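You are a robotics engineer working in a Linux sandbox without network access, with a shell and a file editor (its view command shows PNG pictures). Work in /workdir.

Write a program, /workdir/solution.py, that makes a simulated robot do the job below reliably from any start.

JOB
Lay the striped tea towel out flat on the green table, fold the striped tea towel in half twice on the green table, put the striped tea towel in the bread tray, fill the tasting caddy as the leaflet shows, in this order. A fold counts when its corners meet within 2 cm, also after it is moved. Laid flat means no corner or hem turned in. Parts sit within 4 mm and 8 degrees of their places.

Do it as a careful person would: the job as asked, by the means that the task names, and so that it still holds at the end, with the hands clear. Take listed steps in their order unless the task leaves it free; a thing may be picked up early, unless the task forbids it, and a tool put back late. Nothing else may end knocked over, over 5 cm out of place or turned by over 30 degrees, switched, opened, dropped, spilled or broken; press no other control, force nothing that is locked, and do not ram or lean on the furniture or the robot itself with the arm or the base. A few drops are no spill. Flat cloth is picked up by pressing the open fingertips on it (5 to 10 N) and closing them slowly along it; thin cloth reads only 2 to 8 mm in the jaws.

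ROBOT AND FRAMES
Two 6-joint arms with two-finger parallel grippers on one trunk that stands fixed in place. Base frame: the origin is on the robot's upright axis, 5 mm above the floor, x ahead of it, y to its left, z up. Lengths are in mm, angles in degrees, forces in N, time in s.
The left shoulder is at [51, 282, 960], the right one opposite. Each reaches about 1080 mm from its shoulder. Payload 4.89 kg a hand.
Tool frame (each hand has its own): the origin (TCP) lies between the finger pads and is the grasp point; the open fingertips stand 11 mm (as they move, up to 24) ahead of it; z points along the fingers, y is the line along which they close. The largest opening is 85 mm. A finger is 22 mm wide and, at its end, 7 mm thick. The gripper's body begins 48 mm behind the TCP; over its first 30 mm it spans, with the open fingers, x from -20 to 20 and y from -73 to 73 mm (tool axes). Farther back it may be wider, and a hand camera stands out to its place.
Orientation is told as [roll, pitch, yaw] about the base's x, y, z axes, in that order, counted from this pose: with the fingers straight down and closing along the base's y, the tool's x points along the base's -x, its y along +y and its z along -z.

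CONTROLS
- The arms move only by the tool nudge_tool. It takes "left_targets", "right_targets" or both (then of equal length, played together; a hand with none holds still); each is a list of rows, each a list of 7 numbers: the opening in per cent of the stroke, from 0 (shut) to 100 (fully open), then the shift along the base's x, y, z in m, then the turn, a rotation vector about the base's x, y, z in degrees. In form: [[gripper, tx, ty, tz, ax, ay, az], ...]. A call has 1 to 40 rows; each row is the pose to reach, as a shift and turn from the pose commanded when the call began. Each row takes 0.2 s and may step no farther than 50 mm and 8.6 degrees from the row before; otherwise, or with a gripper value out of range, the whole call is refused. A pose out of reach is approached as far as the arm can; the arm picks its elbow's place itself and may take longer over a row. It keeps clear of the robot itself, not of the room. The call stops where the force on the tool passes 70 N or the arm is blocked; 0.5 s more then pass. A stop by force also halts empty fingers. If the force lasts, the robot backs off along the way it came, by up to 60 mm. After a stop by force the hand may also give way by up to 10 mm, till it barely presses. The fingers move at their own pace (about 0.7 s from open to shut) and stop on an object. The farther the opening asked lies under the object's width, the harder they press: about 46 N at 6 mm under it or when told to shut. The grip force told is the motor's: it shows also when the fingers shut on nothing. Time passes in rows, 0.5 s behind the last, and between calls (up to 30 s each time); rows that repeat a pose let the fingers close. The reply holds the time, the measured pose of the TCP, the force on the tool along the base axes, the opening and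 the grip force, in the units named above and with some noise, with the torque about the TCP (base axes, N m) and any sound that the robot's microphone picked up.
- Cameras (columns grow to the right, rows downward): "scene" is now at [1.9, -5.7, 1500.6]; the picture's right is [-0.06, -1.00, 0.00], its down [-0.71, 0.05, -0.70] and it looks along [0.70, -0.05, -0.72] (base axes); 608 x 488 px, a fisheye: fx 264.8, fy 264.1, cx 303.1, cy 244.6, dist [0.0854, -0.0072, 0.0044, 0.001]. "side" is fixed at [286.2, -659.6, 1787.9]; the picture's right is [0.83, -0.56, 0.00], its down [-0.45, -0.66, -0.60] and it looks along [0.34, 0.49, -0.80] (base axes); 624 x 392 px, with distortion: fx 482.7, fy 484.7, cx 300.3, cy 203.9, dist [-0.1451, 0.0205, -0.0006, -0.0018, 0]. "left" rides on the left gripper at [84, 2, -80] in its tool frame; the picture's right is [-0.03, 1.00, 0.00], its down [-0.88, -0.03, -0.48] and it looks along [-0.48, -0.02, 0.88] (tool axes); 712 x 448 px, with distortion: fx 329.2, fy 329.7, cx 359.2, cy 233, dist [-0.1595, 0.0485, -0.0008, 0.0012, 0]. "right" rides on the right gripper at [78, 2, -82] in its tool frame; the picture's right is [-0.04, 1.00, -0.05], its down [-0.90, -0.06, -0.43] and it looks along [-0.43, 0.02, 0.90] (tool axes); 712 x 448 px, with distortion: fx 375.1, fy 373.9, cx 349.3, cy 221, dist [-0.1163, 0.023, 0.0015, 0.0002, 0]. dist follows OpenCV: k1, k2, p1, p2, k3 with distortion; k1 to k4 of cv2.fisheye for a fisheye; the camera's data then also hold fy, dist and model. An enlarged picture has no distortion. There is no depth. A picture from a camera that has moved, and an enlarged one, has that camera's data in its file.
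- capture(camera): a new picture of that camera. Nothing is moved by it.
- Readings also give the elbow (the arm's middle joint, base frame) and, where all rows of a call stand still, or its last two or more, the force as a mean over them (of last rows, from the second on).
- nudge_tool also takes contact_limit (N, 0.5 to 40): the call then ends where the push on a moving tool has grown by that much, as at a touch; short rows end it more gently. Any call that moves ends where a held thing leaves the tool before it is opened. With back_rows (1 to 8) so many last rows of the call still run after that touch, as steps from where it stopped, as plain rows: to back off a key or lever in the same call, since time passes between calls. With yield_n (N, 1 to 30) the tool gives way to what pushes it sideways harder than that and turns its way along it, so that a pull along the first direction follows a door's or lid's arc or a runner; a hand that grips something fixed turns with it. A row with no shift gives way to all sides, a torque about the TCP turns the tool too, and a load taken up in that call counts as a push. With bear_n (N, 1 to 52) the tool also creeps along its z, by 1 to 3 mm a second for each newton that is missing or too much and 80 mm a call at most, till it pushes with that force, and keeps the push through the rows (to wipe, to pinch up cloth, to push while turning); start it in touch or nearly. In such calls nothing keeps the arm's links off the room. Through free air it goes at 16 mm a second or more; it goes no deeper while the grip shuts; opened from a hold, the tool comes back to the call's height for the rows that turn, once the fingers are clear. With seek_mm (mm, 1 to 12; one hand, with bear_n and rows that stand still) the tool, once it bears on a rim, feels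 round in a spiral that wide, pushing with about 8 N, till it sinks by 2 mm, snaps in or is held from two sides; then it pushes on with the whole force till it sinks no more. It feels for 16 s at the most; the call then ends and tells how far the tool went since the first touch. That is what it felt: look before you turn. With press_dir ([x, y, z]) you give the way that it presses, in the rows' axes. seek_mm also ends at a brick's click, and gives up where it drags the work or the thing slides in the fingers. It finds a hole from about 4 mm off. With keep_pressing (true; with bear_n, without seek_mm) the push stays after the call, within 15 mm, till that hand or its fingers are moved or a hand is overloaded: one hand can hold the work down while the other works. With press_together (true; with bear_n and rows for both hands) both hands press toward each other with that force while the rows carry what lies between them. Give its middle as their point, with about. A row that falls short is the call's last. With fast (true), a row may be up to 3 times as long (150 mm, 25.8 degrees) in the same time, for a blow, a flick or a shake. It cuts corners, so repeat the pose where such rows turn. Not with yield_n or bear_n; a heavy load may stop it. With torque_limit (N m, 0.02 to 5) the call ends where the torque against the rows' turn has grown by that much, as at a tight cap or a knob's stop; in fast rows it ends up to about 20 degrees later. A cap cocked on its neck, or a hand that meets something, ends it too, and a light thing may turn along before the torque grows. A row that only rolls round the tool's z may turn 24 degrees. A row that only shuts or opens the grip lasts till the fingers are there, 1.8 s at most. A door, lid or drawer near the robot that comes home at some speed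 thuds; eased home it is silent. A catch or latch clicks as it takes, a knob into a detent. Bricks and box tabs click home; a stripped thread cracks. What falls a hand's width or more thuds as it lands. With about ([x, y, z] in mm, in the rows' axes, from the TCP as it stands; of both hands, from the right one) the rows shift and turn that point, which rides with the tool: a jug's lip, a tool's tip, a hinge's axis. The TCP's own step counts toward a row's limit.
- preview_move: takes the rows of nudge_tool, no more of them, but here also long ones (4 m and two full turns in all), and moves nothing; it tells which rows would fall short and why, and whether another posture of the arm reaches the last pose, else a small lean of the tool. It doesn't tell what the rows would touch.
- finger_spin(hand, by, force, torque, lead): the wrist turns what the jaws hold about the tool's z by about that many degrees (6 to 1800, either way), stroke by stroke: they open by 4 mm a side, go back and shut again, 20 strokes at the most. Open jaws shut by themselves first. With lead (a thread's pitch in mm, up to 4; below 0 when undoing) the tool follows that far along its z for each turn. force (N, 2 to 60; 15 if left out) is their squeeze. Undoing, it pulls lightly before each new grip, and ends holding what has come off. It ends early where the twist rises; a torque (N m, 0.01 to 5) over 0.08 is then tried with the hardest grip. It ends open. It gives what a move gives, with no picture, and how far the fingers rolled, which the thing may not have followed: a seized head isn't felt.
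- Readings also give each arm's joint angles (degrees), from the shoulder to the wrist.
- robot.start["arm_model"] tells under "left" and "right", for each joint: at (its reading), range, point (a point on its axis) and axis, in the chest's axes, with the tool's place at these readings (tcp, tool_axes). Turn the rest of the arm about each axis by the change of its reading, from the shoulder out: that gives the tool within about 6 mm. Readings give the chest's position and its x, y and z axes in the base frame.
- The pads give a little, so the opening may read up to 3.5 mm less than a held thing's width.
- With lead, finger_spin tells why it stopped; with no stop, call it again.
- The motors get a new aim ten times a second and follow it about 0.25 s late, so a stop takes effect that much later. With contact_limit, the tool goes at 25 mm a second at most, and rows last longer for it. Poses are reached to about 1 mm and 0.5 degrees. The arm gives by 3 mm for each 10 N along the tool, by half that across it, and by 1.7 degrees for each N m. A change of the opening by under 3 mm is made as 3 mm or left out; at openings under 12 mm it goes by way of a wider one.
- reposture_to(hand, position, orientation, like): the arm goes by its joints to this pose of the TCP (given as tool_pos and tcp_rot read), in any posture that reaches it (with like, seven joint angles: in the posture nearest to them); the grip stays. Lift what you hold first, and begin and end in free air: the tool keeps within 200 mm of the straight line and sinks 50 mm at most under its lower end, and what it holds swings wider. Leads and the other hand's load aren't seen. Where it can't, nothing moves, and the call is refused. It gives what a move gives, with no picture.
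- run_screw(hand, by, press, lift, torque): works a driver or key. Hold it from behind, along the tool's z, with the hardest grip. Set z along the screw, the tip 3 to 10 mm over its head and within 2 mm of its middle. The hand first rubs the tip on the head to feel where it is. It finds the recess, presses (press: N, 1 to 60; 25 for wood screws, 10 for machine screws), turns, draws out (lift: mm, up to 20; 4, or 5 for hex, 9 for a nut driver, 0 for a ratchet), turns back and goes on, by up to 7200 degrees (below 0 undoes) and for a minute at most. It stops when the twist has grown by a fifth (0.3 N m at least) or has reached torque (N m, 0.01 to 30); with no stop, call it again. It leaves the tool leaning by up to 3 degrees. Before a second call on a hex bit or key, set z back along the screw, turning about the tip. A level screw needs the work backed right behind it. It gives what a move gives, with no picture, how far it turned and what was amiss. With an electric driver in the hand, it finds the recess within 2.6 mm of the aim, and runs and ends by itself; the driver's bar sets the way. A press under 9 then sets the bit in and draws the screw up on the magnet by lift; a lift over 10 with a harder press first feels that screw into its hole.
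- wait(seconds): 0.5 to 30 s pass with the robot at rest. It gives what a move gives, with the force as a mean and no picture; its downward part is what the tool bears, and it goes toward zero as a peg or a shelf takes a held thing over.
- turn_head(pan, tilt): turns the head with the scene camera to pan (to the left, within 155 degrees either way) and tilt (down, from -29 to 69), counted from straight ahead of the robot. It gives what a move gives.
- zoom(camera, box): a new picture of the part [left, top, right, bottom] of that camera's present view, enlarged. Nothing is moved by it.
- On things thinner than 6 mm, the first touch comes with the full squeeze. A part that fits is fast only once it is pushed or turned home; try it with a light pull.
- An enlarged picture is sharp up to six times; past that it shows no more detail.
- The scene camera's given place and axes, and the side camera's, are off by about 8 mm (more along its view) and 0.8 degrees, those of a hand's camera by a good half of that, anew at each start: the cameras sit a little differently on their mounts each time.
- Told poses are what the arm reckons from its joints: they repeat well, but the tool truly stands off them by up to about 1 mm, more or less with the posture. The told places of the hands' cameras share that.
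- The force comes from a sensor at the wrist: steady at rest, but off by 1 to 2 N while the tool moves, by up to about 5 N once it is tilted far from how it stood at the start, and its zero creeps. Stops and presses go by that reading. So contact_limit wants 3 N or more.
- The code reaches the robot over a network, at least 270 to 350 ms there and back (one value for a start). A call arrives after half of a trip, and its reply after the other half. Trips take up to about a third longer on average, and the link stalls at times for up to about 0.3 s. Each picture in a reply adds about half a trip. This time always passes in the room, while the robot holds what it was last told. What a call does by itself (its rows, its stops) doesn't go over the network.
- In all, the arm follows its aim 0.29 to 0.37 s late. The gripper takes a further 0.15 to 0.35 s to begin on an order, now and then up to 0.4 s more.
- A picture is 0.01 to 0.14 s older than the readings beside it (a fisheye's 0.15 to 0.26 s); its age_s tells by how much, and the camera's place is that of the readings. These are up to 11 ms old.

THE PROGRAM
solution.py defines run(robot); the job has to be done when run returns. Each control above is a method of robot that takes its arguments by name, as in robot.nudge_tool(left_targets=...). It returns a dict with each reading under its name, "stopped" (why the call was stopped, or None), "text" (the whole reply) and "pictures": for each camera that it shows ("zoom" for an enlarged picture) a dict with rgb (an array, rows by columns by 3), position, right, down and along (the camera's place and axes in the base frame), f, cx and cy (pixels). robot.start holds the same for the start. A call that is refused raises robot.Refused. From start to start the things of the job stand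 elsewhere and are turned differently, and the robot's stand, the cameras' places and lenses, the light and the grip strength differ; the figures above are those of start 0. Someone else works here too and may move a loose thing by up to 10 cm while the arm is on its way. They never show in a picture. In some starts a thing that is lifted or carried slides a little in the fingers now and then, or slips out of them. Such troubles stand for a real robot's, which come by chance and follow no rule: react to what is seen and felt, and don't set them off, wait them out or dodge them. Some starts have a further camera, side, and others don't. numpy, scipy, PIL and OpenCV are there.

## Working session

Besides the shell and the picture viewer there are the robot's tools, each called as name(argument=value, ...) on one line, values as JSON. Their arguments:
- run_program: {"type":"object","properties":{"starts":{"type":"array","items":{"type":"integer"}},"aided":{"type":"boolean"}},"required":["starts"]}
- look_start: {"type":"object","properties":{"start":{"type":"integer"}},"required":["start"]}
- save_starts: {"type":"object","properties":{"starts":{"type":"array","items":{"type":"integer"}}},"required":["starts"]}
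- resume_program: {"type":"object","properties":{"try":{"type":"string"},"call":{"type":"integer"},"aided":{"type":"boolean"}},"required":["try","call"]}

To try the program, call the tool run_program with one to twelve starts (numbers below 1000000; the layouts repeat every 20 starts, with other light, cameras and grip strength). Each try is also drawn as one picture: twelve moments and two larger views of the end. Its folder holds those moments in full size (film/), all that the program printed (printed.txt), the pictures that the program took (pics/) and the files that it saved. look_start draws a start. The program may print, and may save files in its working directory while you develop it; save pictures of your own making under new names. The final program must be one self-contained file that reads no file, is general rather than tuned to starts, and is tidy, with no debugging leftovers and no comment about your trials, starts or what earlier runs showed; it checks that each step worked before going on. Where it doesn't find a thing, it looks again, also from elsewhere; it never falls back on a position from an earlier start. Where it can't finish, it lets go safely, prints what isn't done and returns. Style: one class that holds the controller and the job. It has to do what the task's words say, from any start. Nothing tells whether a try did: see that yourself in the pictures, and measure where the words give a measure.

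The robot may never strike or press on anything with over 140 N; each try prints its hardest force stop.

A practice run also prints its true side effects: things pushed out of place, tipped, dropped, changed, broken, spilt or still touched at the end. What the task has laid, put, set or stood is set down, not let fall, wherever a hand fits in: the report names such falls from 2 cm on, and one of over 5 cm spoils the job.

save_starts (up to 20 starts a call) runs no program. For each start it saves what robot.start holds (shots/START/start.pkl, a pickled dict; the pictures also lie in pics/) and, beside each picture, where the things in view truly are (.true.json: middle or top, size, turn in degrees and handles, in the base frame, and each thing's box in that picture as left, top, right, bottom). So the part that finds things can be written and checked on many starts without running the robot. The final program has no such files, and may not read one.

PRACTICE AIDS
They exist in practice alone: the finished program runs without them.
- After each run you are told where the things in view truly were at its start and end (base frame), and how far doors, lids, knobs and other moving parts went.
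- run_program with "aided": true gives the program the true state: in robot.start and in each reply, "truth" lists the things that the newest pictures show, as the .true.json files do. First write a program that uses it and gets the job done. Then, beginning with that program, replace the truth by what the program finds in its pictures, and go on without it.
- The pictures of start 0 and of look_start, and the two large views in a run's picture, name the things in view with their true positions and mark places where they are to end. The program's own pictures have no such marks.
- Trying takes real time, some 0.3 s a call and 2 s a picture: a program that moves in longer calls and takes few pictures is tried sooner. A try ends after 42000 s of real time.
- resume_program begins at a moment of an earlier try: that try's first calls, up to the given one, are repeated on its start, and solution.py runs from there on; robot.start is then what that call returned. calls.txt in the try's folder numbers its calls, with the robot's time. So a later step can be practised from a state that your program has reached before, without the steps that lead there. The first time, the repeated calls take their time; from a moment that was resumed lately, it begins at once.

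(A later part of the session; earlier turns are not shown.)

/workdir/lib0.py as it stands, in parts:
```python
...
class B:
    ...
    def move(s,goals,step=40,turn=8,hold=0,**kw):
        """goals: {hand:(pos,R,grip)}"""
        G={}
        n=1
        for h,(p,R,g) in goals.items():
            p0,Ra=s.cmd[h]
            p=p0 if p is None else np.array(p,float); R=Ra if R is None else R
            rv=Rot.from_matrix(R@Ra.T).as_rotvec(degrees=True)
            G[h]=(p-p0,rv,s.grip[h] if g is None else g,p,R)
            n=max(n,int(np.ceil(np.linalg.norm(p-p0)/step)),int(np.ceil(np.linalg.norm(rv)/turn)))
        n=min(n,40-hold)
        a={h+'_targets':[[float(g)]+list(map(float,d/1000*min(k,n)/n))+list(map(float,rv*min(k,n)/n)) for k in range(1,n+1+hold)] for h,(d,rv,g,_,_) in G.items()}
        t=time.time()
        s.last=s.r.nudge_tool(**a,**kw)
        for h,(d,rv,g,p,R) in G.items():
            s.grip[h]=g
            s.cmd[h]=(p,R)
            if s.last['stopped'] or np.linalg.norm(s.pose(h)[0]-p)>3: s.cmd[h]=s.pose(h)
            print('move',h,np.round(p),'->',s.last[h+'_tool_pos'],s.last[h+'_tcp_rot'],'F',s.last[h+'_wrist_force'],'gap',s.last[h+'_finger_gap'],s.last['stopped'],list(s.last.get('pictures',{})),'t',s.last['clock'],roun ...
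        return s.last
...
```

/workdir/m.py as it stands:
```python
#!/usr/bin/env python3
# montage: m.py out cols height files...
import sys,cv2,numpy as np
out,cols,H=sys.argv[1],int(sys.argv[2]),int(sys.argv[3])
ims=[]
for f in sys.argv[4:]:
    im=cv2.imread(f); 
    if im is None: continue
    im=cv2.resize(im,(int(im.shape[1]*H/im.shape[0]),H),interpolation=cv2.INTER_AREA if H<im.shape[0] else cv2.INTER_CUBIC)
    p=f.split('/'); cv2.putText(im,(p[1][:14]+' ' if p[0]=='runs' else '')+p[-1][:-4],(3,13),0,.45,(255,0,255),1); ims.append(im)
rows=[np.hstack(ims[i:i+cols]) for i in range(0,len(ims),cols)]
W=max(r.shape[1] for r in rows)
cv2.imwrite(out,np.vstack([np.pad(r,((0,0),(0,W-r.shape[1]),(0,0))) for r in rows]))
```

run_program(starts=[12,14,15], aided=true)

```text
start 12: the program ran to its end; ended at 30 s after 13 calls; force stops 0; side effects: tea towel is still touched; picture: runs/004_start12/film.png
truly, at the start (base frame, mm): striped tea towel middle [774.0, 44.0, 761.0], its own corners [[884.0, 17.0, 740.0], [787.0, 8.0, 740.0], [627.0, 6.0, 740.0], [735.0, 89.0, 767.0]], 21% lying open; green table top [867.0, 81.0, 739.0], turned -88.0 degrees; bread tray top [785.0, 396.0, 745.0], turned -97.0 degrees; strawberry jam jar middle [948.0, -168.0, 762.0], turned 168.0 degrees; spoon pot middle [805.0, -65.0, 765.0], turned 164.0 degrees; marmalade jar middle [682.0, -178.0, 762.0], turned 175.0 degrees; spoon pot middle [657.0, -316.0, 765.0], turned -175.0 degrees; blueberry jam jar middle [720.0, -94.0, 762.0], turned -162.0 degrees; spoon pot middle [952.0, -334.0, 765.0], turned 161.0 degrees; bread tray middle [785.0, 396.0, 755.0], turned -97.0 degrees; plain mini bagel middle [675.0, -408.0, 751.0], turned -89.0 degrees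; tasting caddy middle [813.0, -253.0, 751.0], turned -92.0 degrees; cocoa mini bagel middle [765.0, -437.0, 751.0], turned -75.0 degrees
truly, at the end (base frame, mm): striped tea towel middle [691.0, 24.0, 1004.0], its own corners [[642.0, -21.0, 776.0], [749.0, 51.0, 852.0], [672.0, 67.0, 1210.0], [698.0, 79.0, 1011.0]], 12% lying open; green table top [867.0, 81.0, 739.0], turned -88.0 degrees; bread tray top [785.0, 396.0, 745.0], turned -97.0 degrees; strawberry jam jar middle [948.0, -168.0, 762.0], turned 168.0 degrees; spoon pot middle [805.0, -65.0, 765.0], turned 164.0 degrees; marmalade jar middle [682.0, -178.0, 762.0], turned 175.0 degrees; spoon pot middle [657.0, -316.0, 765.0], turned -175.0 degrees; blueberry jam jar middle [720.0, -94.0, 762.0], turned -162.0 degrees; spoon pot middle [952.0, -334.0, 765.0], turned 161.0 degrees; plain mini bagel middle [675.0, -408.0, 751.0], turned -89.0 degrees; tasting caddy middle [813.0, -253.0, 751.0], turned -92.0 degrees; cocoa mini bagel middle [765.0, -437.0, 751.0], turned -75.0 degrees; dowel middle [912.0, -411.0, 821.0], turned -151.0 degrees; dowel middle [943.0, -457.0, 821.0], turned -151.0 degrees; green tea mini bagel middle [666.0, -534.0, 751.0], turned 48.0 degrees; plain mini bagel middle [789.0, -538.0, 751.0], turned -171.0 degrees
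pic 1 scene None (488, 608, 3) 0.9
move left [644.  11. 889.] -> [644.2, 11.3, 888.6] [0.0, -0.1, 0.1] F [0.1, 0.2, 1.0] gap 34.3 None [] t 5.2 3.0
move right [ 500. -450. 1000.] -> [499.8, -450.1, 999.7] [0.0, 0.0, -0.1] F [0.3, -0.2, -0.6] gap 85.0 None [] t 5.2 3.0
move left [644.  11. 784.] -> [644.3, 10.5, 783.7] [0.0, -0.1, 0.1] F [0.0, 0.1, 1.2] gap 34.3 None [] t 7.7 4.2
move left [644.  11. 749.] -> [644.5, 10.4, 765.9] [0.1, -0.1, 0.1] F [-0.1, 0.1, 2.3] gap 34.3 stopped in row 6 (left hand): the force on the tool changed by as much as was asked; the commanded pose now lies on the row's line, as far along as the tool got [] t 9.7 6.2
pinch [645.0, 10.4, 766.6] [0.7, 1.0, 6.7] 2.8 None 19.5 45.6
pic 2 left None (448, 712, 3) 2.7
move left [ 700.   44. 1259.] -> [697.0, 44.1, 1242.9] [-0.3, -0.2, 0.1] F [-0.5, 1.0, 0.4] gap 2.8 None [] t 24.1 18.3
move right [ 700. -286.  989.] -> [699.5, -286.0, 988.6] [0.4, -62.1, 89.4] F [0.4, -1.0, 1.5] gap 85.0 None [] t 24.1 18.3
pic 3 scene [np.float64(223.59592369388866), np.float64(162.68672117096258), np.float64(372.1715859209199), np.float64(295.48620085323745)] (608, 608, 3) 2.1
[[723.0, -3.0, 776.0], [686.0, 97.0, 853.0], [675.0, 19.0, 1208.0], [666.0, 64.0, 1011.0]]
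pic 4 right None (448, 712, 3) 2.8
[[762.0, -23.0, 779.0], [712.0, 107.0, 855.0], [675.0, 19.0, 1208.0], [669.0, 56.0, 1010.0]]
move left [ 697.   44. 1243.] -> [696.9, 44.1, 1242.4] [0.1, -0.2, -90.0] F [-0.2, -0.2, -0.3] gap 2.8 None [] t 28.6 12.6
pic 5 scene [np.float64(223.59592369388866), np.float64(162.68672117096258), np.float64(372.1715859209199), np.float64(295.48620085323745)] (608, 608, 3) 1.9
[[635.0, -3.0, 775.0], [755.0, 33.0, 852.0], [672.0, 67.0, 1209.0], [705.0, 82.0, 1011.0]]
pic 6 right None (448, 712, 3) 2.3
[[645.0, -23.0, 776.0], [752.0, 49.0, 852.0], [672.0, 67.0, 1210.0], [700.0, 75.0, 1010.0]]
09:31:40 09:33:23

start 14: the program ran to its end; ended at 28 s after 13 calls; force stops 0; side effects: tea towel is still touched; picture: runs/004_start14/film.png
truly, at the start (base frame, mm): striped tea towel middle [766.0, 110.0, 756.0], its own corners [[878.0, 96.0, 737.0], [835.0, 136.0, 737.0], [641.0, 77.0, 737.0], [768.0, 145.0, 756.0]], 19% lying open; green table top [855.0, 155.0, 736.0], turned -83.0 degrees; bread tray top [812.0, 384.0, 741.0], turned -127.0 degrees; strawberry jam jar middle [954.0, -149.0, 757.0], turned -133.0 degrees; spoon pot middle [944.0, -220.0, 759.0], turned -154.0 degrees; marmalade jar middle [845.0, -36.0, 757.0], turned 179.0 degrees; spoon pot middle [649.0, -59.0, 759.0], turned -172.0 degrees; blueberry jam jar middle [682.0, -187.0, 757.0], turned -164.0 degrees; spoon pot middle [743.0, -180.0, 759.0], turned -176.0 degrees; plain mini bagel middle [673.0, -355.0, 747.0], turned -84.0 degrees; cocoa mini bagel middle [815.0, -379.0, 747.0], turned -8.0 degrees; green tea mini bagel middle [710.0, -495.0, 747.0], turned 22.0 degrees; bread tray middle [812.0, 384.0, 752.0], turned -127.0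 degrees; tasting caddy middle [845.0, -177.0, 747.0], turned -89.0 degrees; plain mini bagel middle [854.0, -464.0, 747.0], turned -132.0 degrees; dowel middle [977.0, -439.0, 818.0], turned 138.0 degrees
truly, at the end (base frame, mm): striped tea towel middle [697.0, 90.0, 1009.0], its own corners [[692.0, 54.0, 774.0], [666.0, 134.0, 846.0], [693.0, 144.0, 1227.0], [694.0, 120.0, 1013.0]], 8% lying open; green table top [855.0, 155.0, 736.0], turned -83.0 degrees; bread tray top [812.0, 384.0, 741.0], turned -127.0 degrees; strawberry jam jar middle [954.0, -149.0, 757.0], turned -133.0 degrees; spoon pot middle [944.0, -220.0, 759.0], turned -154.0 degrees; marmalade jar middle [845.0, -36.0, 757.0], turned 179.0 degrees; spoon pot middle [649.0, -59.0, 759.0], turned -172.0 degrees; blueberry jam jar middle [682.0, -187.0, 757.0], turned -164.0 degrees; spoon pot middle [743.0, -180.0, 759.0], turned -176.0 degrees; plain mini bagel middle [673.0, -355.0, 747.0], turned -84.0 degrees; tasting caddy middle [845.0, -177.0, 747.0], turned -89.0 degrees; cocoa mini bagel middle [815.0, -379.0, 747.0], turned -8.0 degrees; green tea mini bagel middle [710.0, -495.0, 747.0], turned 22.0 degrees; plain mini bagel middle [854.0, -464.0, 747.0], turned -132.0 degrees; dowel middle [977.0, -439.0, 818.0], turned 138.0 degrees; dowel middle [1012.0, -400.0, 818.0], turned 138.0 degrees
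pic 1 scene None (488, 608, 3) 1.0
move left [658.  82. 886.] -> [658.7, 81.4, 885.8] [0.2, 0.1, 0.0] F [-0.3, 0.5, 0.2] gap 33.9 None [] t 4.7 2.3
move right [ 500. -450. 1000.] -> [500.3, -450.1, 1000.4] [0.1, -0.1, -0.1] F [0.5, 0.0, 0.2] gap 85.1 None [] t 4.7 2.3
move left [658.  82. 781.] -> [658.5, 82.0, 780.9] [0.1, 0.1, 0.1] F [-0.4, 0.3, 0.4] gap 33.9 None [] t 6.3 1.3
move left [658.  82. 746.] -> [658.8, 81.4, 762.8] [0.2, 0.0, 0.1] F [-0.5, -0.2, 2.2] gap 33.9 stopped in row 6 (left hand): the force on the tool changed by as much as was asked; the commanded pose now lies on the row's line, as far along as the tool got [] t 8.4 4.7
pinch [659.2, 81.9, 763.5] [0.5, 1.4, 6.9] 4.0 None 17.4 28.8
pic 2 left None (448, 712, 3) 2.1
move left [ 700.  110. 1256.] -> [699.1, 109.9, 1253.2] [0.1, -0.1, 0.2] F [-0.4, 0.3, -0.6] gap 3.5 None [] t 21.8 18.8
move right [ 700. -220.  986.] -> [700.3, -220.0, 986.6] [0.0, -62.0, 89.9] F [-0.8, -1.7, 0.1] gap 85.1 None [] t 21.8 18.8
pic 3 scene [np.float64(201.5824835393185), np.float64(170.02922943106122), np.float64(353.2623594216646), np.float64(306.0551025042035)] (608, 608, 3) 2.5
[[751.0, 105.0, 776.0], [677.0, 86.0, 847.0], [666.0, 104.0, 1225.0], [689.0, 109.0, 1013.0]]
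pic 4 right None (448, 712, 3) 2.9
[[750.0, 79.0, 776.0], [663.0, 89.0, 848.0], [666.0, 104.0, 1224.0], [691.0, 111.0, 1013.0]]
move left [ 700.  110. 1256.] -> [699.4, 109.7, 1253.1] [0.1, 0.1, -90.0] F [-0.3, -0.1, -0.3] gap 3.5 None [] t 26.4 13.7
pic 5 scene [np.float64(201.5824835393185), np.float64(170.02922943106122), np.float64(353.2623594216646), np.float64(306.0551025042035)] (608, 608, 3) 2.0
[[683.0, 50.0, 774.0], [673.0, 140.0, 846.0], [693.0, 144.0, 1227.0], [698.0, 119.0, 1013.0]]
pic 6 right None (448, 712, 3) 2.8
[[692.0, 51.0, 774.0], [664.0, 131.0, 846.0], [693.0, 144.0, 1227.0], [693.0, 119.0, 1012.0]]
09:31:38 09:33:02

start 15: the program ran to its end; ended at 28 s after 13 calls; force stops 0; side effects: none; picture: runs/004_start15/film.png
truly, at the start (base frame, mm): striped tea towel middle [772.0, -8.0, 764.0], its own corners [[893.0, -10.0, 746.0], [808.0, 34.0, 746.0], [624.0, -47.0, 746.0], [756.0, 28.0, 794.0]], 20% lying open; green table top [872.0, -2.0, 745.0], turned -95.0 degrees; bread tray top [780.0, 225.0, 750.0], turned -98.0 degrees; strawberry jam jar middle [909.0, -390.0, 765.0], turned 171.0 degrees; spoon pot middle [613.0, -152.0, 767.0], turned 173.0 degrees; marmalade jar middle [774.0, -130.0, 765.0], turned -171.0 degrees; spoon pot middle [914.0, -280.0, 767.0], turned 154.0 degrees; blueberry jam jar middle [597.0, -292.0, 765.0], turned 172.0 degrees; spoon pot middle [682.0, -280.0, 767.0], turned 176.0 degrees; bread tray middle [780.0, 225.0, 760.0], turned -98.0 degrees; plain mini bagel middle [588.0, -494.0, 755.0], turned -148.0 degrees; tasting caddy middle [787.0, -327.0, 755.0], turned -108.0 degrees; cocoa mini bagel middle [689.0, -495.0, 755.0], turned -101.0 degrees
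truly, at the end (base frame, mm): striped tea towel middle [771.0, -11.0, 764.0], its own corners [[897.0, -9.0, 746.0], [808.0, 34.0, 746.0], [624.0, -63.0, 746.0], [748.0, 24.0, 792.0]], 21% lying open; green table top [872.0, -2.0, 745.0], turned -95.0 degrees; bread tray top [780.0, 225.0, 750.0], turned -98.0 degrees; strawberry jam jar middle [909.0, -390.0, 765.0], turned 171.0 degrees; spoon pot middle [613.0, -152.0, 767.0], turned 173.0 degrees; marmalade jar middle [774.0, -130.0, 765.0], turned -171.0 degrees; spoon pot middle [914.0, -280.0, 767.0], turned 154.0 degrees; blueberry jam jar middle [597.0, -292.0, 765.0], turned 172.0 degrees; spoon pot middle [682.0, -280.0, 767.0], turned 176.0 degrees; tasting caddy middle [787.0, -327.0, 755.0], turned -108.0 degrees; cocoa mini bagel middle [689.0, -495.0, 755.0], turned -101.0 degrees; plain mini bagel middle [588.0, -494.0, 755.0], turned -148.0 degrees; plain mini bagel middle [727.0, -571.0, 755.0], turned -137.0 degrees; dowel middle [892.0, -556.0, 824.0], turned 148.0 degrees; dowel middle [867.0, -602.0, 824.0], turned 148.0 degrees; green tea mini bagel middle [588.0, -595.0, 755.0], turned 83.0 degrees
pic 1 scene None (488, 608, 3) 0.9
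move left [641. -42. 895.] -> [641.1, -42.8, 894.6] [0.3, 0.1, 0.0] F [0.0, -0.1, 0.1] gap 33.6 None [] t 4.6 2.3
move right [ 500. -450. 1000.] -> [500.0, -449.3, 999.9] [0.2, 0.0, -0.1] F [-0.1, 0.3, 0.2] gap 85.2 None [] t 4.6 2.3
move left [641. -42. 790.] -> [641.3, -42.5, 790.0] [0.2, 0.1, 0.0] F [-0.2, -0.3, 0.4] gap 33.6 None [] t 6.2 2.0
move left [641. -42. 755.] -> [641.9, -42.4, 772.0] [0.3, 0.1, 0.0] F [0.2, 0.2, 1.4] gap 33.6 stopped in row 6 (left hand): the force on the tool changed by as much as was asked; the commanded pose now lies on the row's line, as far along as the tool got [] t 8.3 5.8
pinch [641.9, -41.9, 772.0] [-0.1, 0.7, 6.9] 0.0 None 17.6 40.6
pic 2 left None (448, 712, 3) 3.0
move left [ 700.   -8. 1265.] -> [692.8, -11.2, 1209.9] [-0.2, -0.2, 0.0] F [-0.2, -0.3, 0.6] gap 0.0 None [] t 21.9 9.0
move right [ 700. -338.  995.] -> [686.0, -344.9, 995.4] [6.1, -58.1, 78.7] F [0.2, -1.0, 0.1] gap 85.2 None [] t 21.9 9.0
pic 3 scene [np.float64(239.78040801714133), np.float64(173.61410936442047), np.float64(389.4472284675549), np.float64(307.1871401322489)] (608, 608, 3) 1.1
[[897.0, -9.0, 746.0], [808.0, 34.0, 746.0], [624.0, -63.0, 746.0], [748.0, 24.0, 792.0]]
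pic 4 right None (448, 712, 3) 1.1
[[897.0, -9.0, 746.0], [808.0, 34.0, 746.0], [624.0, -63.0, 746.0], [748.0, 24.0, 792.0]]
move left [ 693.  -11. 1210.] -> [691.6, -10.9, 1209.7] [0.1, -0.3, -90.1] F [0.1, -0.1, 0.3] gap 0.0 None [] t 26.4 3.8
pic 5 scene [np.float64(239.78040801714133), np.float64(173.61410936442047), np.float64(389.4472284675549), np.float64(307.1871401322489)] (608, 608, 3) 0.9
[[897.0, -9.0, 746.0], [808.0, 34.0, 746.0], [624.0, -63.0, 746.0], [748.0, 24.0, 792.0]]
pic 6 right None (448, 712, 3) 1.0
[[897.0, -9.0, 746.0], [808.0, 34.0, 746.0], [624.0, -63.0, 746.0], [748.0, 24.0, 792.0]]
09:31:41 09:32:53
```

```bash
cd /workdir && ls runs/004_start12/pics/*png | tr '\n' ' '; ./m.py v/a.png 4 400 $(ls runs/004_start12/pics/*.png | tail -4) $(ls runs/004_start14/pics/*.png | tail -4) runs/004_start1[245]/pics/00[1-9]_left.png
```

```text
runs/004_start12/pics/000_left.png runs/004_start12/pics/000_right.png runs/004_start12/pics/000_scene.png runs/004_start12/pics/000_side.png runs/004_start12/pics/002_scene.png runs/004_start12/pics/009_left.png runs/004_start12/pics/011_zoom.png runs/004_start12/pics/012_right.png runs/004_start12/pics/015_zoom.png runs/004_start12/pics/016_right.png 
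```

View /workdir/v/a.png

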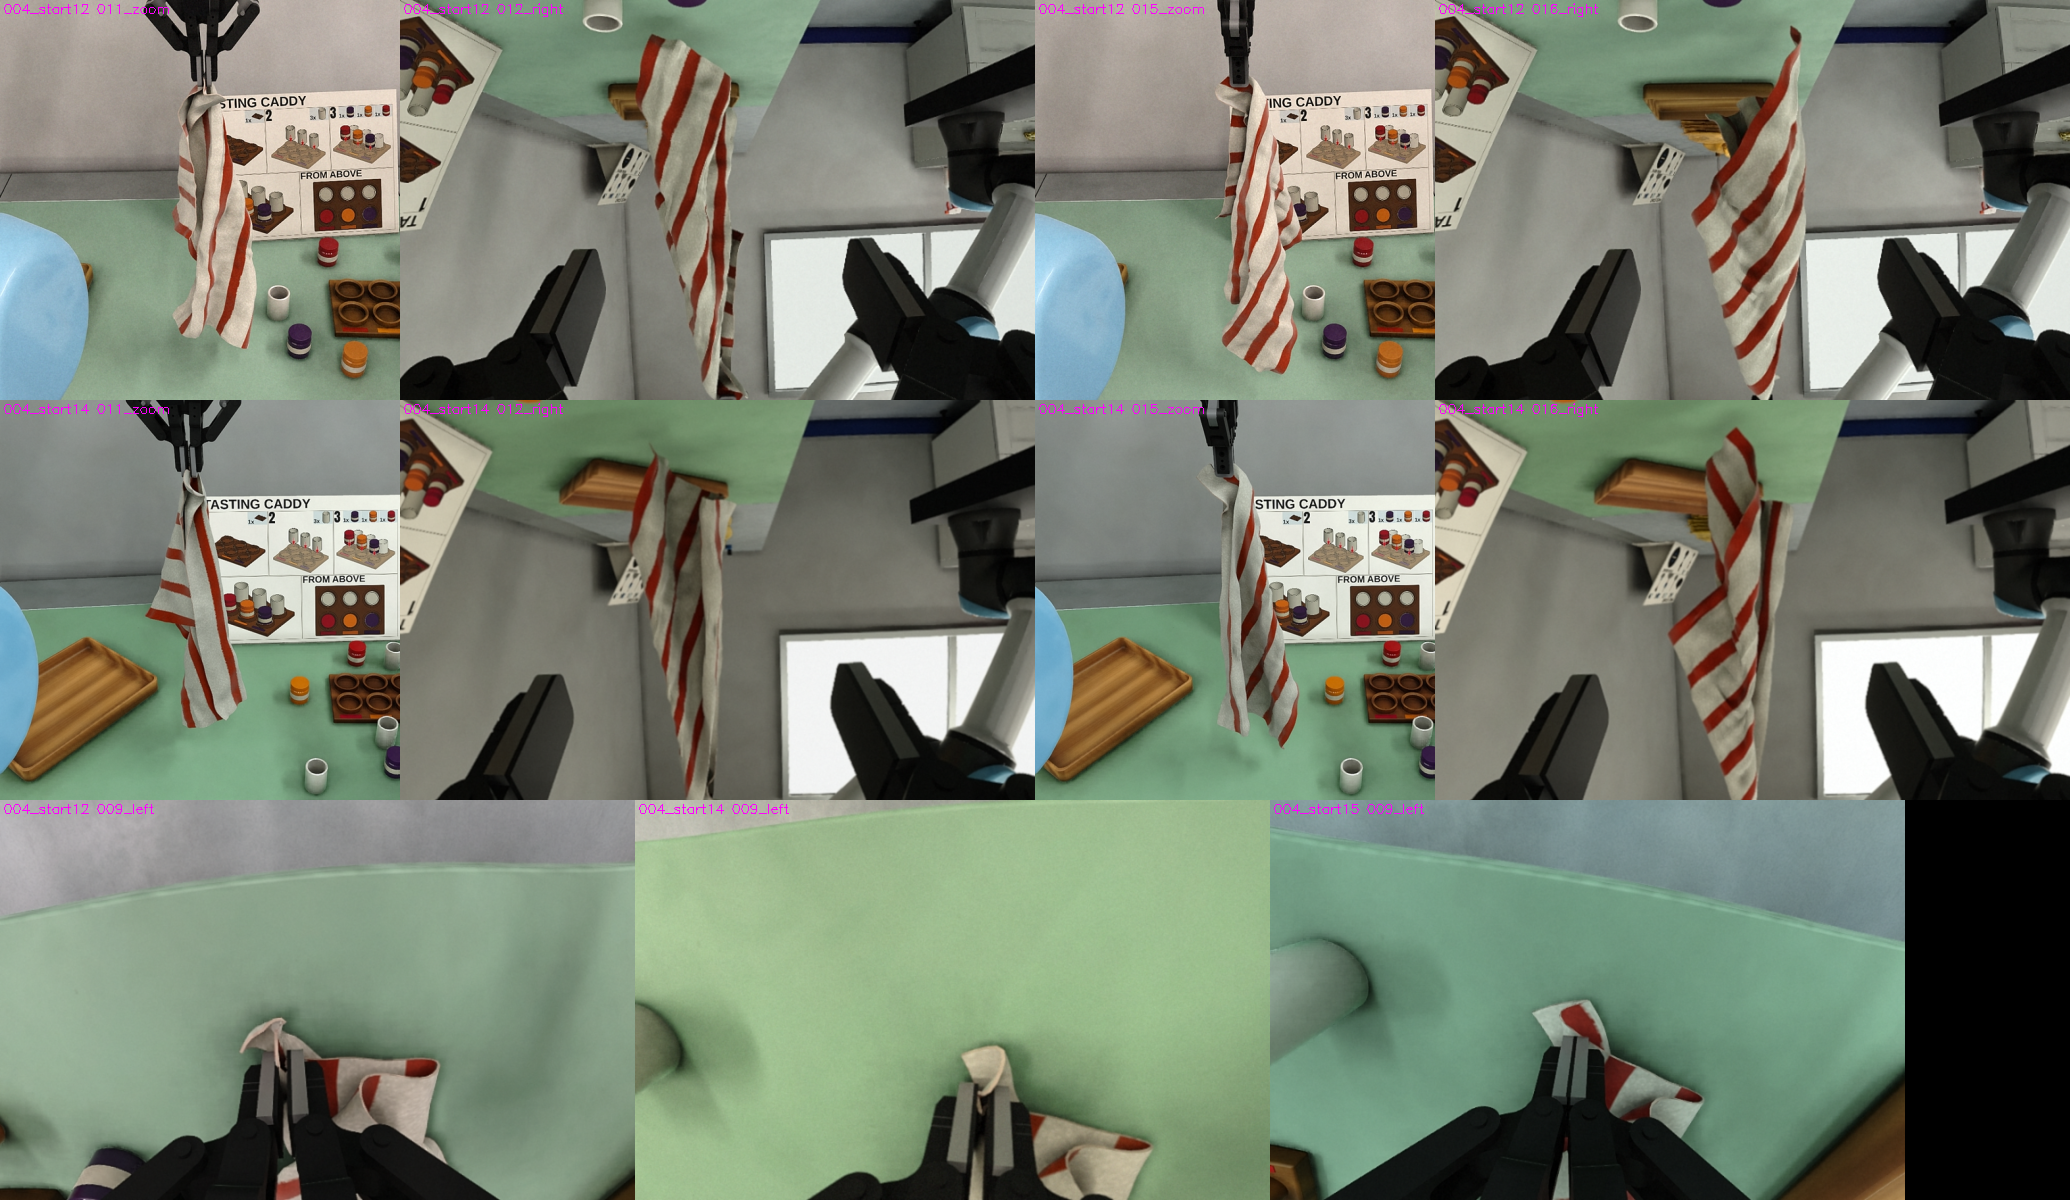

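```bash
cd /workdir && df -h . | tail -1; mkdir -p src && cat > src/a_head.py <<'E'
"""Lay a tea towel flat, fold it twice, put it in the bread tray and fill the tasting caddy.

Lengths are in mm and angles in degrees, in the base frame, unless a name says otherwise.
"""
import itertools

import cv2
import numpy as np
from scipy import ndimage, optimize
from scipy.spatial.transform import Rotation

HANDS = ("left", "right")
SIDE = {"left": 1.0, "right": -1.0}
OTHER = {"left": "right", "right": "left"}
UP = np.array([0.0, 0.0, 1.0])
FINGERS_DOWN = np.diag([-1.0, 1.0, -1.0])


# ---------------------------------------------------------------- geometry

def unit(v):
    v = np.asarray(v, float)
    return v / max(np.linalg.norm(v), 1e-9)


def dist(a, b):
    return float(np.linalg.norm(np.asarray(a, float) - b))


def heading(angle):
    return np.array([np.cos(np.radians(angle)), np.sin(np.radians(angle))])


def bearing(v):
    return float(np.degrees(np.arctan2(v[1], v[0])))


def across(v):
    return np.array([-v[1], v[0]])


def wrap(angle, period=360.0):
    return (angle + period / 2) % period - period / 2


def at(xy, z):
    """Points of the plane, put at a height."""
    xy = np.asarray(xy, float)[..., :2]
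    return np.concatenate([xy, np.broadcast_to(z, xy.shape[:-1])[..., None]], axis=-1)


def turn(rotvec):
    return Rotation.from_rotvec(rotvec, degrees=True).as_matrix()


def turn_between(a, b):
    return Rotation.from_matrix(b @ a.T).as_rotvec(degrees=True)


def attitude(yaw=0.0, lean=0.0, toward=0.0):
    """Tool axes: fingers down and turned by yaw, then leant so that they point toward a bearing."""
    return turn(-lean * at(across(heading(toward)), 0.0)) @ turn(yaw * UP) @ FINGERS_DOWN


# ---------------------------------------------------------------- cameras

def project(view, points):
    """Pixels of base-frame points; points that the lens cannot see land far outside the picture."""
    q = (np.asarray(points, float) - view["origin"]) @ view["axes"].T
    depth = np.maximum(q[..., 2], 1e-6)
    x, y = q[..., 0] / depth, q[..., 1] / depth
    r2 = np.minimum(x * x + y * y, 1e4)
    k = view["dist"]
    if view["fisheye"]:
        r = np.sqrt(r2) + 1e-12
        t = np.arctan(r)
        gain = t * np.polyval([k[3], k[2], k[1], k[0], 1.0], t * t) / r
        u, v = x * gain, y * gain
    else:
        gain = np.polyval([k[4], k[1], k[0], 1.0], r2)
        u = x * gain + 2 * k[2] * x * y + k[3] * (r2 + 2 * x * x)
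        v = y * gain + k[2] * (r2 + 2 * y * y) + 2 * k[3] * x * y
    pixels = np.stack([u, v], axis=-1) * view["focal"] + view["centre"]
    return np.where((r2 > (30.0 if view["fisheye"] else 3.0))[..., None], -1e4, pixels)


def rays(view, pixels):
    """Unit directions, in the base frame, of pixels."""
    pixels = np.asarray(pixels, float).reshape(-1, 1, 2)
    lens = np.diag([*view["focal"], 1.0])
    lens[:2, 2] = view["centre"]
    if view["fisheye"]:
        flat = cv2.fisheye.undistortPoints(pixels, lens, view["dist"])
    else:
        flat = cv2.undistortPointsIter(pixels, lens, view["dist"], None, None, (cv2.TERM_CRITERIA_COUNT, 30, 0))
    directions = at(flat[:, 0], 1.0) @ view["axes"]
    return directions / np.linalg.norm(directions, axis=1, keepdims=True)


def make_view(picture, error=np.zeros(6)):
    """A picture with its camera model; error is the mount's shift and turn in the camera's axes."""
    axes = np.array([picture["right"], picture["down"], picture["along"]], float)
    return {"rgb": np.asarray(picture["rgb"], np.uint8),
            "origin": np.asarray(picture["position"], float) + error[:3] @ axes,
            "axes": turn(error[3:]) @ axes,
            "focal": np.array([picture["f"], picture.get("fy", picture["f"])], float),
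            "centre": np.array([picture["cx"], picture["cy"]], float),
            "dist": np.asarray(picture.get("dist", np.zeros(5)), float),
            "fisheye": picture.get("model") == "fisheye"}


def sample(view, points, image=None):
    """What the picture shows at a 2-D array of base-frame points, and which of them it covers."""
    image = view["rgb"] if image is None else image
    pixels = project(view, points).astype(np.float32)
    seen = np.all((pixels >= 0) & (pixels <= np.array(image.shape[1::-1]) - 1), axis=-1)
    return cv2.remap(image, pixels, None, cv2.INTER_LINEAR), seen


def grid(low, high, step=1.0):
    """Plane points of a map whose columns run along x and whose rows run along y."""
    return np.stack(np.meshgrid(np.arange(low[0], high[0], step), np.arange(low[1], high[1], step)), axis=-1)
E
cat > src/m_motion.py <<'E'


class TeaTable:
    """The controller of both arms and the job."""

    def __init__(self, robot):
        self.robot = robot
        self.state = dict(robot.start)
        self.aim = {hand: self.pose(hand) for hand in HANDS}
        self.opening = {hand: min(self.gap(hand), 85.0) for hand in HANDS}
        self.arm = {hand: self.measure_arm(hand) for hand in HANDS}
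        self.mount = {camera: np.zeros(6) for camera in (*HANDS, "scene")}

    # ------------------------------------------------------------ arms

    def pose(self, hand):
        axes = Rotation.from_euler("xyz", self.state[hand + "_tcp_rot"], degrees=True).as_matrix()
        return np.array(self.state[hand + "_tool_pos"], float), axes @ FINGERS_DOWN

    def gap(self, hand):
        return float(self.state[hand + "_finger_gap"])

    def force(self, hand):
        return np.array(self.state[hand + "_wrist_force"], float)

    def measure_arm(self, hand):
        """The link lengths that decide how far the arm reaches."""
        model = self.robot.start["arm_model"][hand]
        point, axis = np.array(model["point"]), np.array(model["axis"])
        return {"base": point[0] + self.state["chest position"],
                "span": sum(np.linalg.norm(np.cross(point[a] - point[b], axis[1])) for a, b in ((1, 3), (3, 4))),
                "offset": (point[5] - point[0]) @ axis[1],
                "wrist": abs((point[6] - point[5]) @ axis[5]),
                "tool": abs((point[5] - model["tcp"]) @ axis[6])}

    def slack(self, hand, position, axes):
        """How much farther the arm could stretch at this tool pose."""
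        arm = self.arm[hand]
        wrist = position - arm["tool"] * axes[:, 2] - arm["base"]
        swing = np.degrees(np.arcsin(np.clip(arm["offset"] / np.linalg.norm(wrist[:2]), -1, 1)))
        normal = at(across(heading(bearing(wrist) - swing)), 0.0)
        joint = wrist - arm["wrist"] * unit(np.cross(axes[:, 2], normal)) - arm["offset"] * normal
        return arm["span"] - np.linalg.norm(joint)

    def play(self, rows, **options):
        """Send rows of (position, axes, opening) for one or both hands; tell whether they ran to the end."""
        count = len(next(iter(rows.values())))
        for first in range(0, count, 40):
            batch = {hand: rows[hand][first:first + 40] for hand in rows}
            targets = {hand + "_targets": [[float(np.clip(opening / 0.85, 0, 100)),
                                            *((position - self.aim[hand][0]) / 1000).tolist(),
                                            *turn_between(self.aim[hand][1], axes).tolist()]
                                           for position, axes, opening in batch[hand]] for hand in batch}
            self.state.update(self.robot.nudge_tool(**targets, **options))
            for hand in batch:
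                position, axes, self.opening[hand] = batch[hand][-1]
                reached, reached_axes = self.pose(hand)
                off = dist(position, reached) > 2.5 or np.linalg.norm(turn_between(axes, reached_axes)) > 1.5
                share = 1.0 if off or self.state["stopped"] else 0.3
                self.aim[hand] = (position + share * (reached - position),
                                  turn(share * turn_between(axes, reached_axes)) @ axes)
            if self.state["stopped"]:
                return False
        return True

    def move(self, paths, speed=220.0, settle=0, **options):
        """Lead hands together through equally many (position, axes, opening) waypoints; None keeps a value."""
        rows = {hand: [] for hand in paths}
        last = {hand: (*self.aim[hand], self.opening[hand]) for hand in paths}
        for waypoints in zip(*paths.values()):
            goal = {hand: tuple(old if new is None else new for old, new in zip(last[hand], waypoint))
                    for hand, waypoint in zip(paths, waypoints)}
            spin = {hand: turn_between(last[hand][1], goal[hand][1]) for hand in paths}
            count = int(max(max(dist(goal[hand][0], last[hand][0]) / (0.2 * speed),
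                                np.linalg.norm(spin[hand]) / 8.0) for hand in paths)) + 1
            for hand in paths:
                shift = goal[hand][0] - last[hand][0]
                rows[hand] += [(last[hand][0] + shift * k / count, turn(spin[hand] * k / count) @ last[hand][1],
                                goal[hand][2]) for k in range(1, count + 1)]
            last = goal
        return self.play({hand: rows[hand] + rows[hand][-1:] * settle for hand in rows}, **options)

    def look(self, camera, around=None):
        """A new view; with points given, one that is enlarged on them."""
        reply = self.robot.capture(camera=camera)
        return make_view(reply["pictures"][camera], self.mount[camera])
E
cat > dev.py <<'E'
"""development helpers: recorder, loader"""
import pickle,glob,json,time,os,sys,cv2,numpy as np
def load_core():
    ns={}
    for f in sorted(glob.glob('/workdir/src/*.py')): pass
    src=''.join(open(f).read() for f in sorted(glob.glob('/workdir/src/*.py')))
    open('/workdir/core.py','w').write(src)
class Rec:
    def __init__(s,robot):
        s._r=robot; s.start=dict(robot.start); s.Refused=robot.Refused; s.n=0; s.t0=time.time()
        if 'arm_model' not in s.start: s.start['arm_model']=pickle.load(open('/workdir/shots/0/start.pkl','rb'))['arm_model']
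        s.truth=s.start.get('truth'); s.f=open('log.txt','a'); s.npic=0
        if 'left_tool_pos' not in s.start: s.start.update(robot.wait(seconds=0.5))
    def log(s,*a):
        with np.printoptions(precision=1,suppress=True,linewidth=200): print(*a,file=s.f,flush=True)
    def thing(s,name): return [t for t in s.truth if name in t['name']]
    def __getattr__(s,name):
        def call(**kw):
            t=time.time(); r=getattr(s._r,name)(**kw); s.n+=1
            if r.get('truth'): s.truth=r['truth']
            m=f"#{s.n} {name} t={r.get('clock')} real={time.time()-s.t0:.0f}"
            if name=='nudge_tool':
                for h in ('left','right'):
                    if h+'_targets' in kw: m+=f" {h[0].upper()}[{len(kw[h+'_targets'])}] {r[h+'_tool_pos']} {[round(x) for x in r[h+'_tcp_rot']]} F{r[h+'_wrist_force']} g{r[h+'_finger_gap']}"
                m+=' '+str({k:v for k,v in kw.items() if 'targets' not in k} or '')
                if r['stopped']: m+=' STOP '+r['stopped'][:90]
                extra=[l for l in r['text'].split('\n') if not l.startswith(('left_','right_','clock','chest','head','left joints','right joints')) and l.strip() and l not in (r['stopped'] or '')]
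                if extra and not r['stopped']: m+=' TXT '+' | '.join(extra)[:200]
            elif name in('capture','zoom'):
                m+=f" {kw['camera']} pic{s.npic}"; s.npic+=1
                if r.get('truth') and s.thing('towel'): T=s.thing('towel')[0]; m+=f" TRUE {np.array(T['own_corners']).astype(int).tolist()} open {T['lies_open']} top {T['top_z']}"
            s.log(m)
            with open('replies.pkl','ab') as f: pickle.dump((name,kw,{k:v for k,v in r.items() if k!='pictures'}),f)
            return r
        return call
def pics(run):
    out=[]
    for f in sorted(glob.glob(run+'/pics/*.png'),key=lambda f:int(os.path.basename(f).split('_')[0])):
        if os.path.basename(f).startswith('000'): continue
        out.append(f)
    return out
def pic(f):
    p=json.load(open(f[:-4]+'.json')); p['rgb']=cv2.imread(f)[...,::-1].copy(); return p
def replies(run):
    out=[]
    with open(run+'/replies.pkl','rb') as f:
        while True:
            try: out.append(pickle.load(f))
            except EOFError: return out
def sheet(name,ims,cols,rgb=True):
    H=max(i.shape[0] for i in ims); W=max(i.shape[1] for i in ims)
    ims=[np.dstack([i]*3) if i.ndim==2 else i for i in ims]
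    ims=[np.pad(i,((0,H-i.shape[0]+2),(0,W-i.shape[1]+2),(0,0))) for i in ims]
    ims+=[ims[0]*0]*(-len(ims)%cols)
    im=np.vstack([np.hstack(ims[i:i+cols]) for i in range(0,len(ims),cols)]).astype(np.uint8)
    cv2.imwrite(name,im[...,::-1] if rgb else im)
def label(im,t,p=(4,16)):
    im=np.ascontiguousarray(im); cv2.putText(im,str(t),p,0,.55,(255,0,255),2); return im
if __name__=='__main__': load_core()
E
python3 dev.py; cat > solution.py <<'E'
import sys
sys.path.insert(0,'/workdir')
from core import *
from dev import Rec
def run(robot):
    r=Rec(robot); j=TeaTable(r)
    j.move({h:[(np.array([450,SIDE[h]*520,1080.]),attitude(),85)] for h in HANDS})
    r.turn_head(pan=0,tilt=42)
    v=j.look('scene')
    r.zoom(camera='scene',box=[160,130,450,330])
    T=r.thing('towel')[0]['centre']; y=T[1]
    r.zoom(camera='scene',box=[int(x) for x in np.r_[project(v,[1150,y+130,1060]),project(v,[950,y-330,735])]])
    P=[((680,200,1080,0,5,180),(680,-280,1080,0,5,180)),
       ((760,130,1020,-90,0,0),(780,-300,1000,90,0,0)),
       ((800,200,950,-45,15,0),(800,-300,930,20,20,0)),
       ((760,260,1000,70,0,0),(780,-330,1000,-80,0,0)),
       ((740,170,980,0,12,180),(800,-290,950,0,12,180))]
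    for row in P:
        goal={h:[(np.array([p[0],p[1]+y,p[2]],float),attitude(*p[3:]),85)] for h,p in zip(HANDS,row)}
        r.log('slack',[round(j.slack(h,*goal[h][0][:2])) for h in HANDS])
        j.move(goal,settle=1)
        for h in HANDS: j.look(h)
E
```

```text
/dev/vda        252G  1.6G   80G   2% /
```

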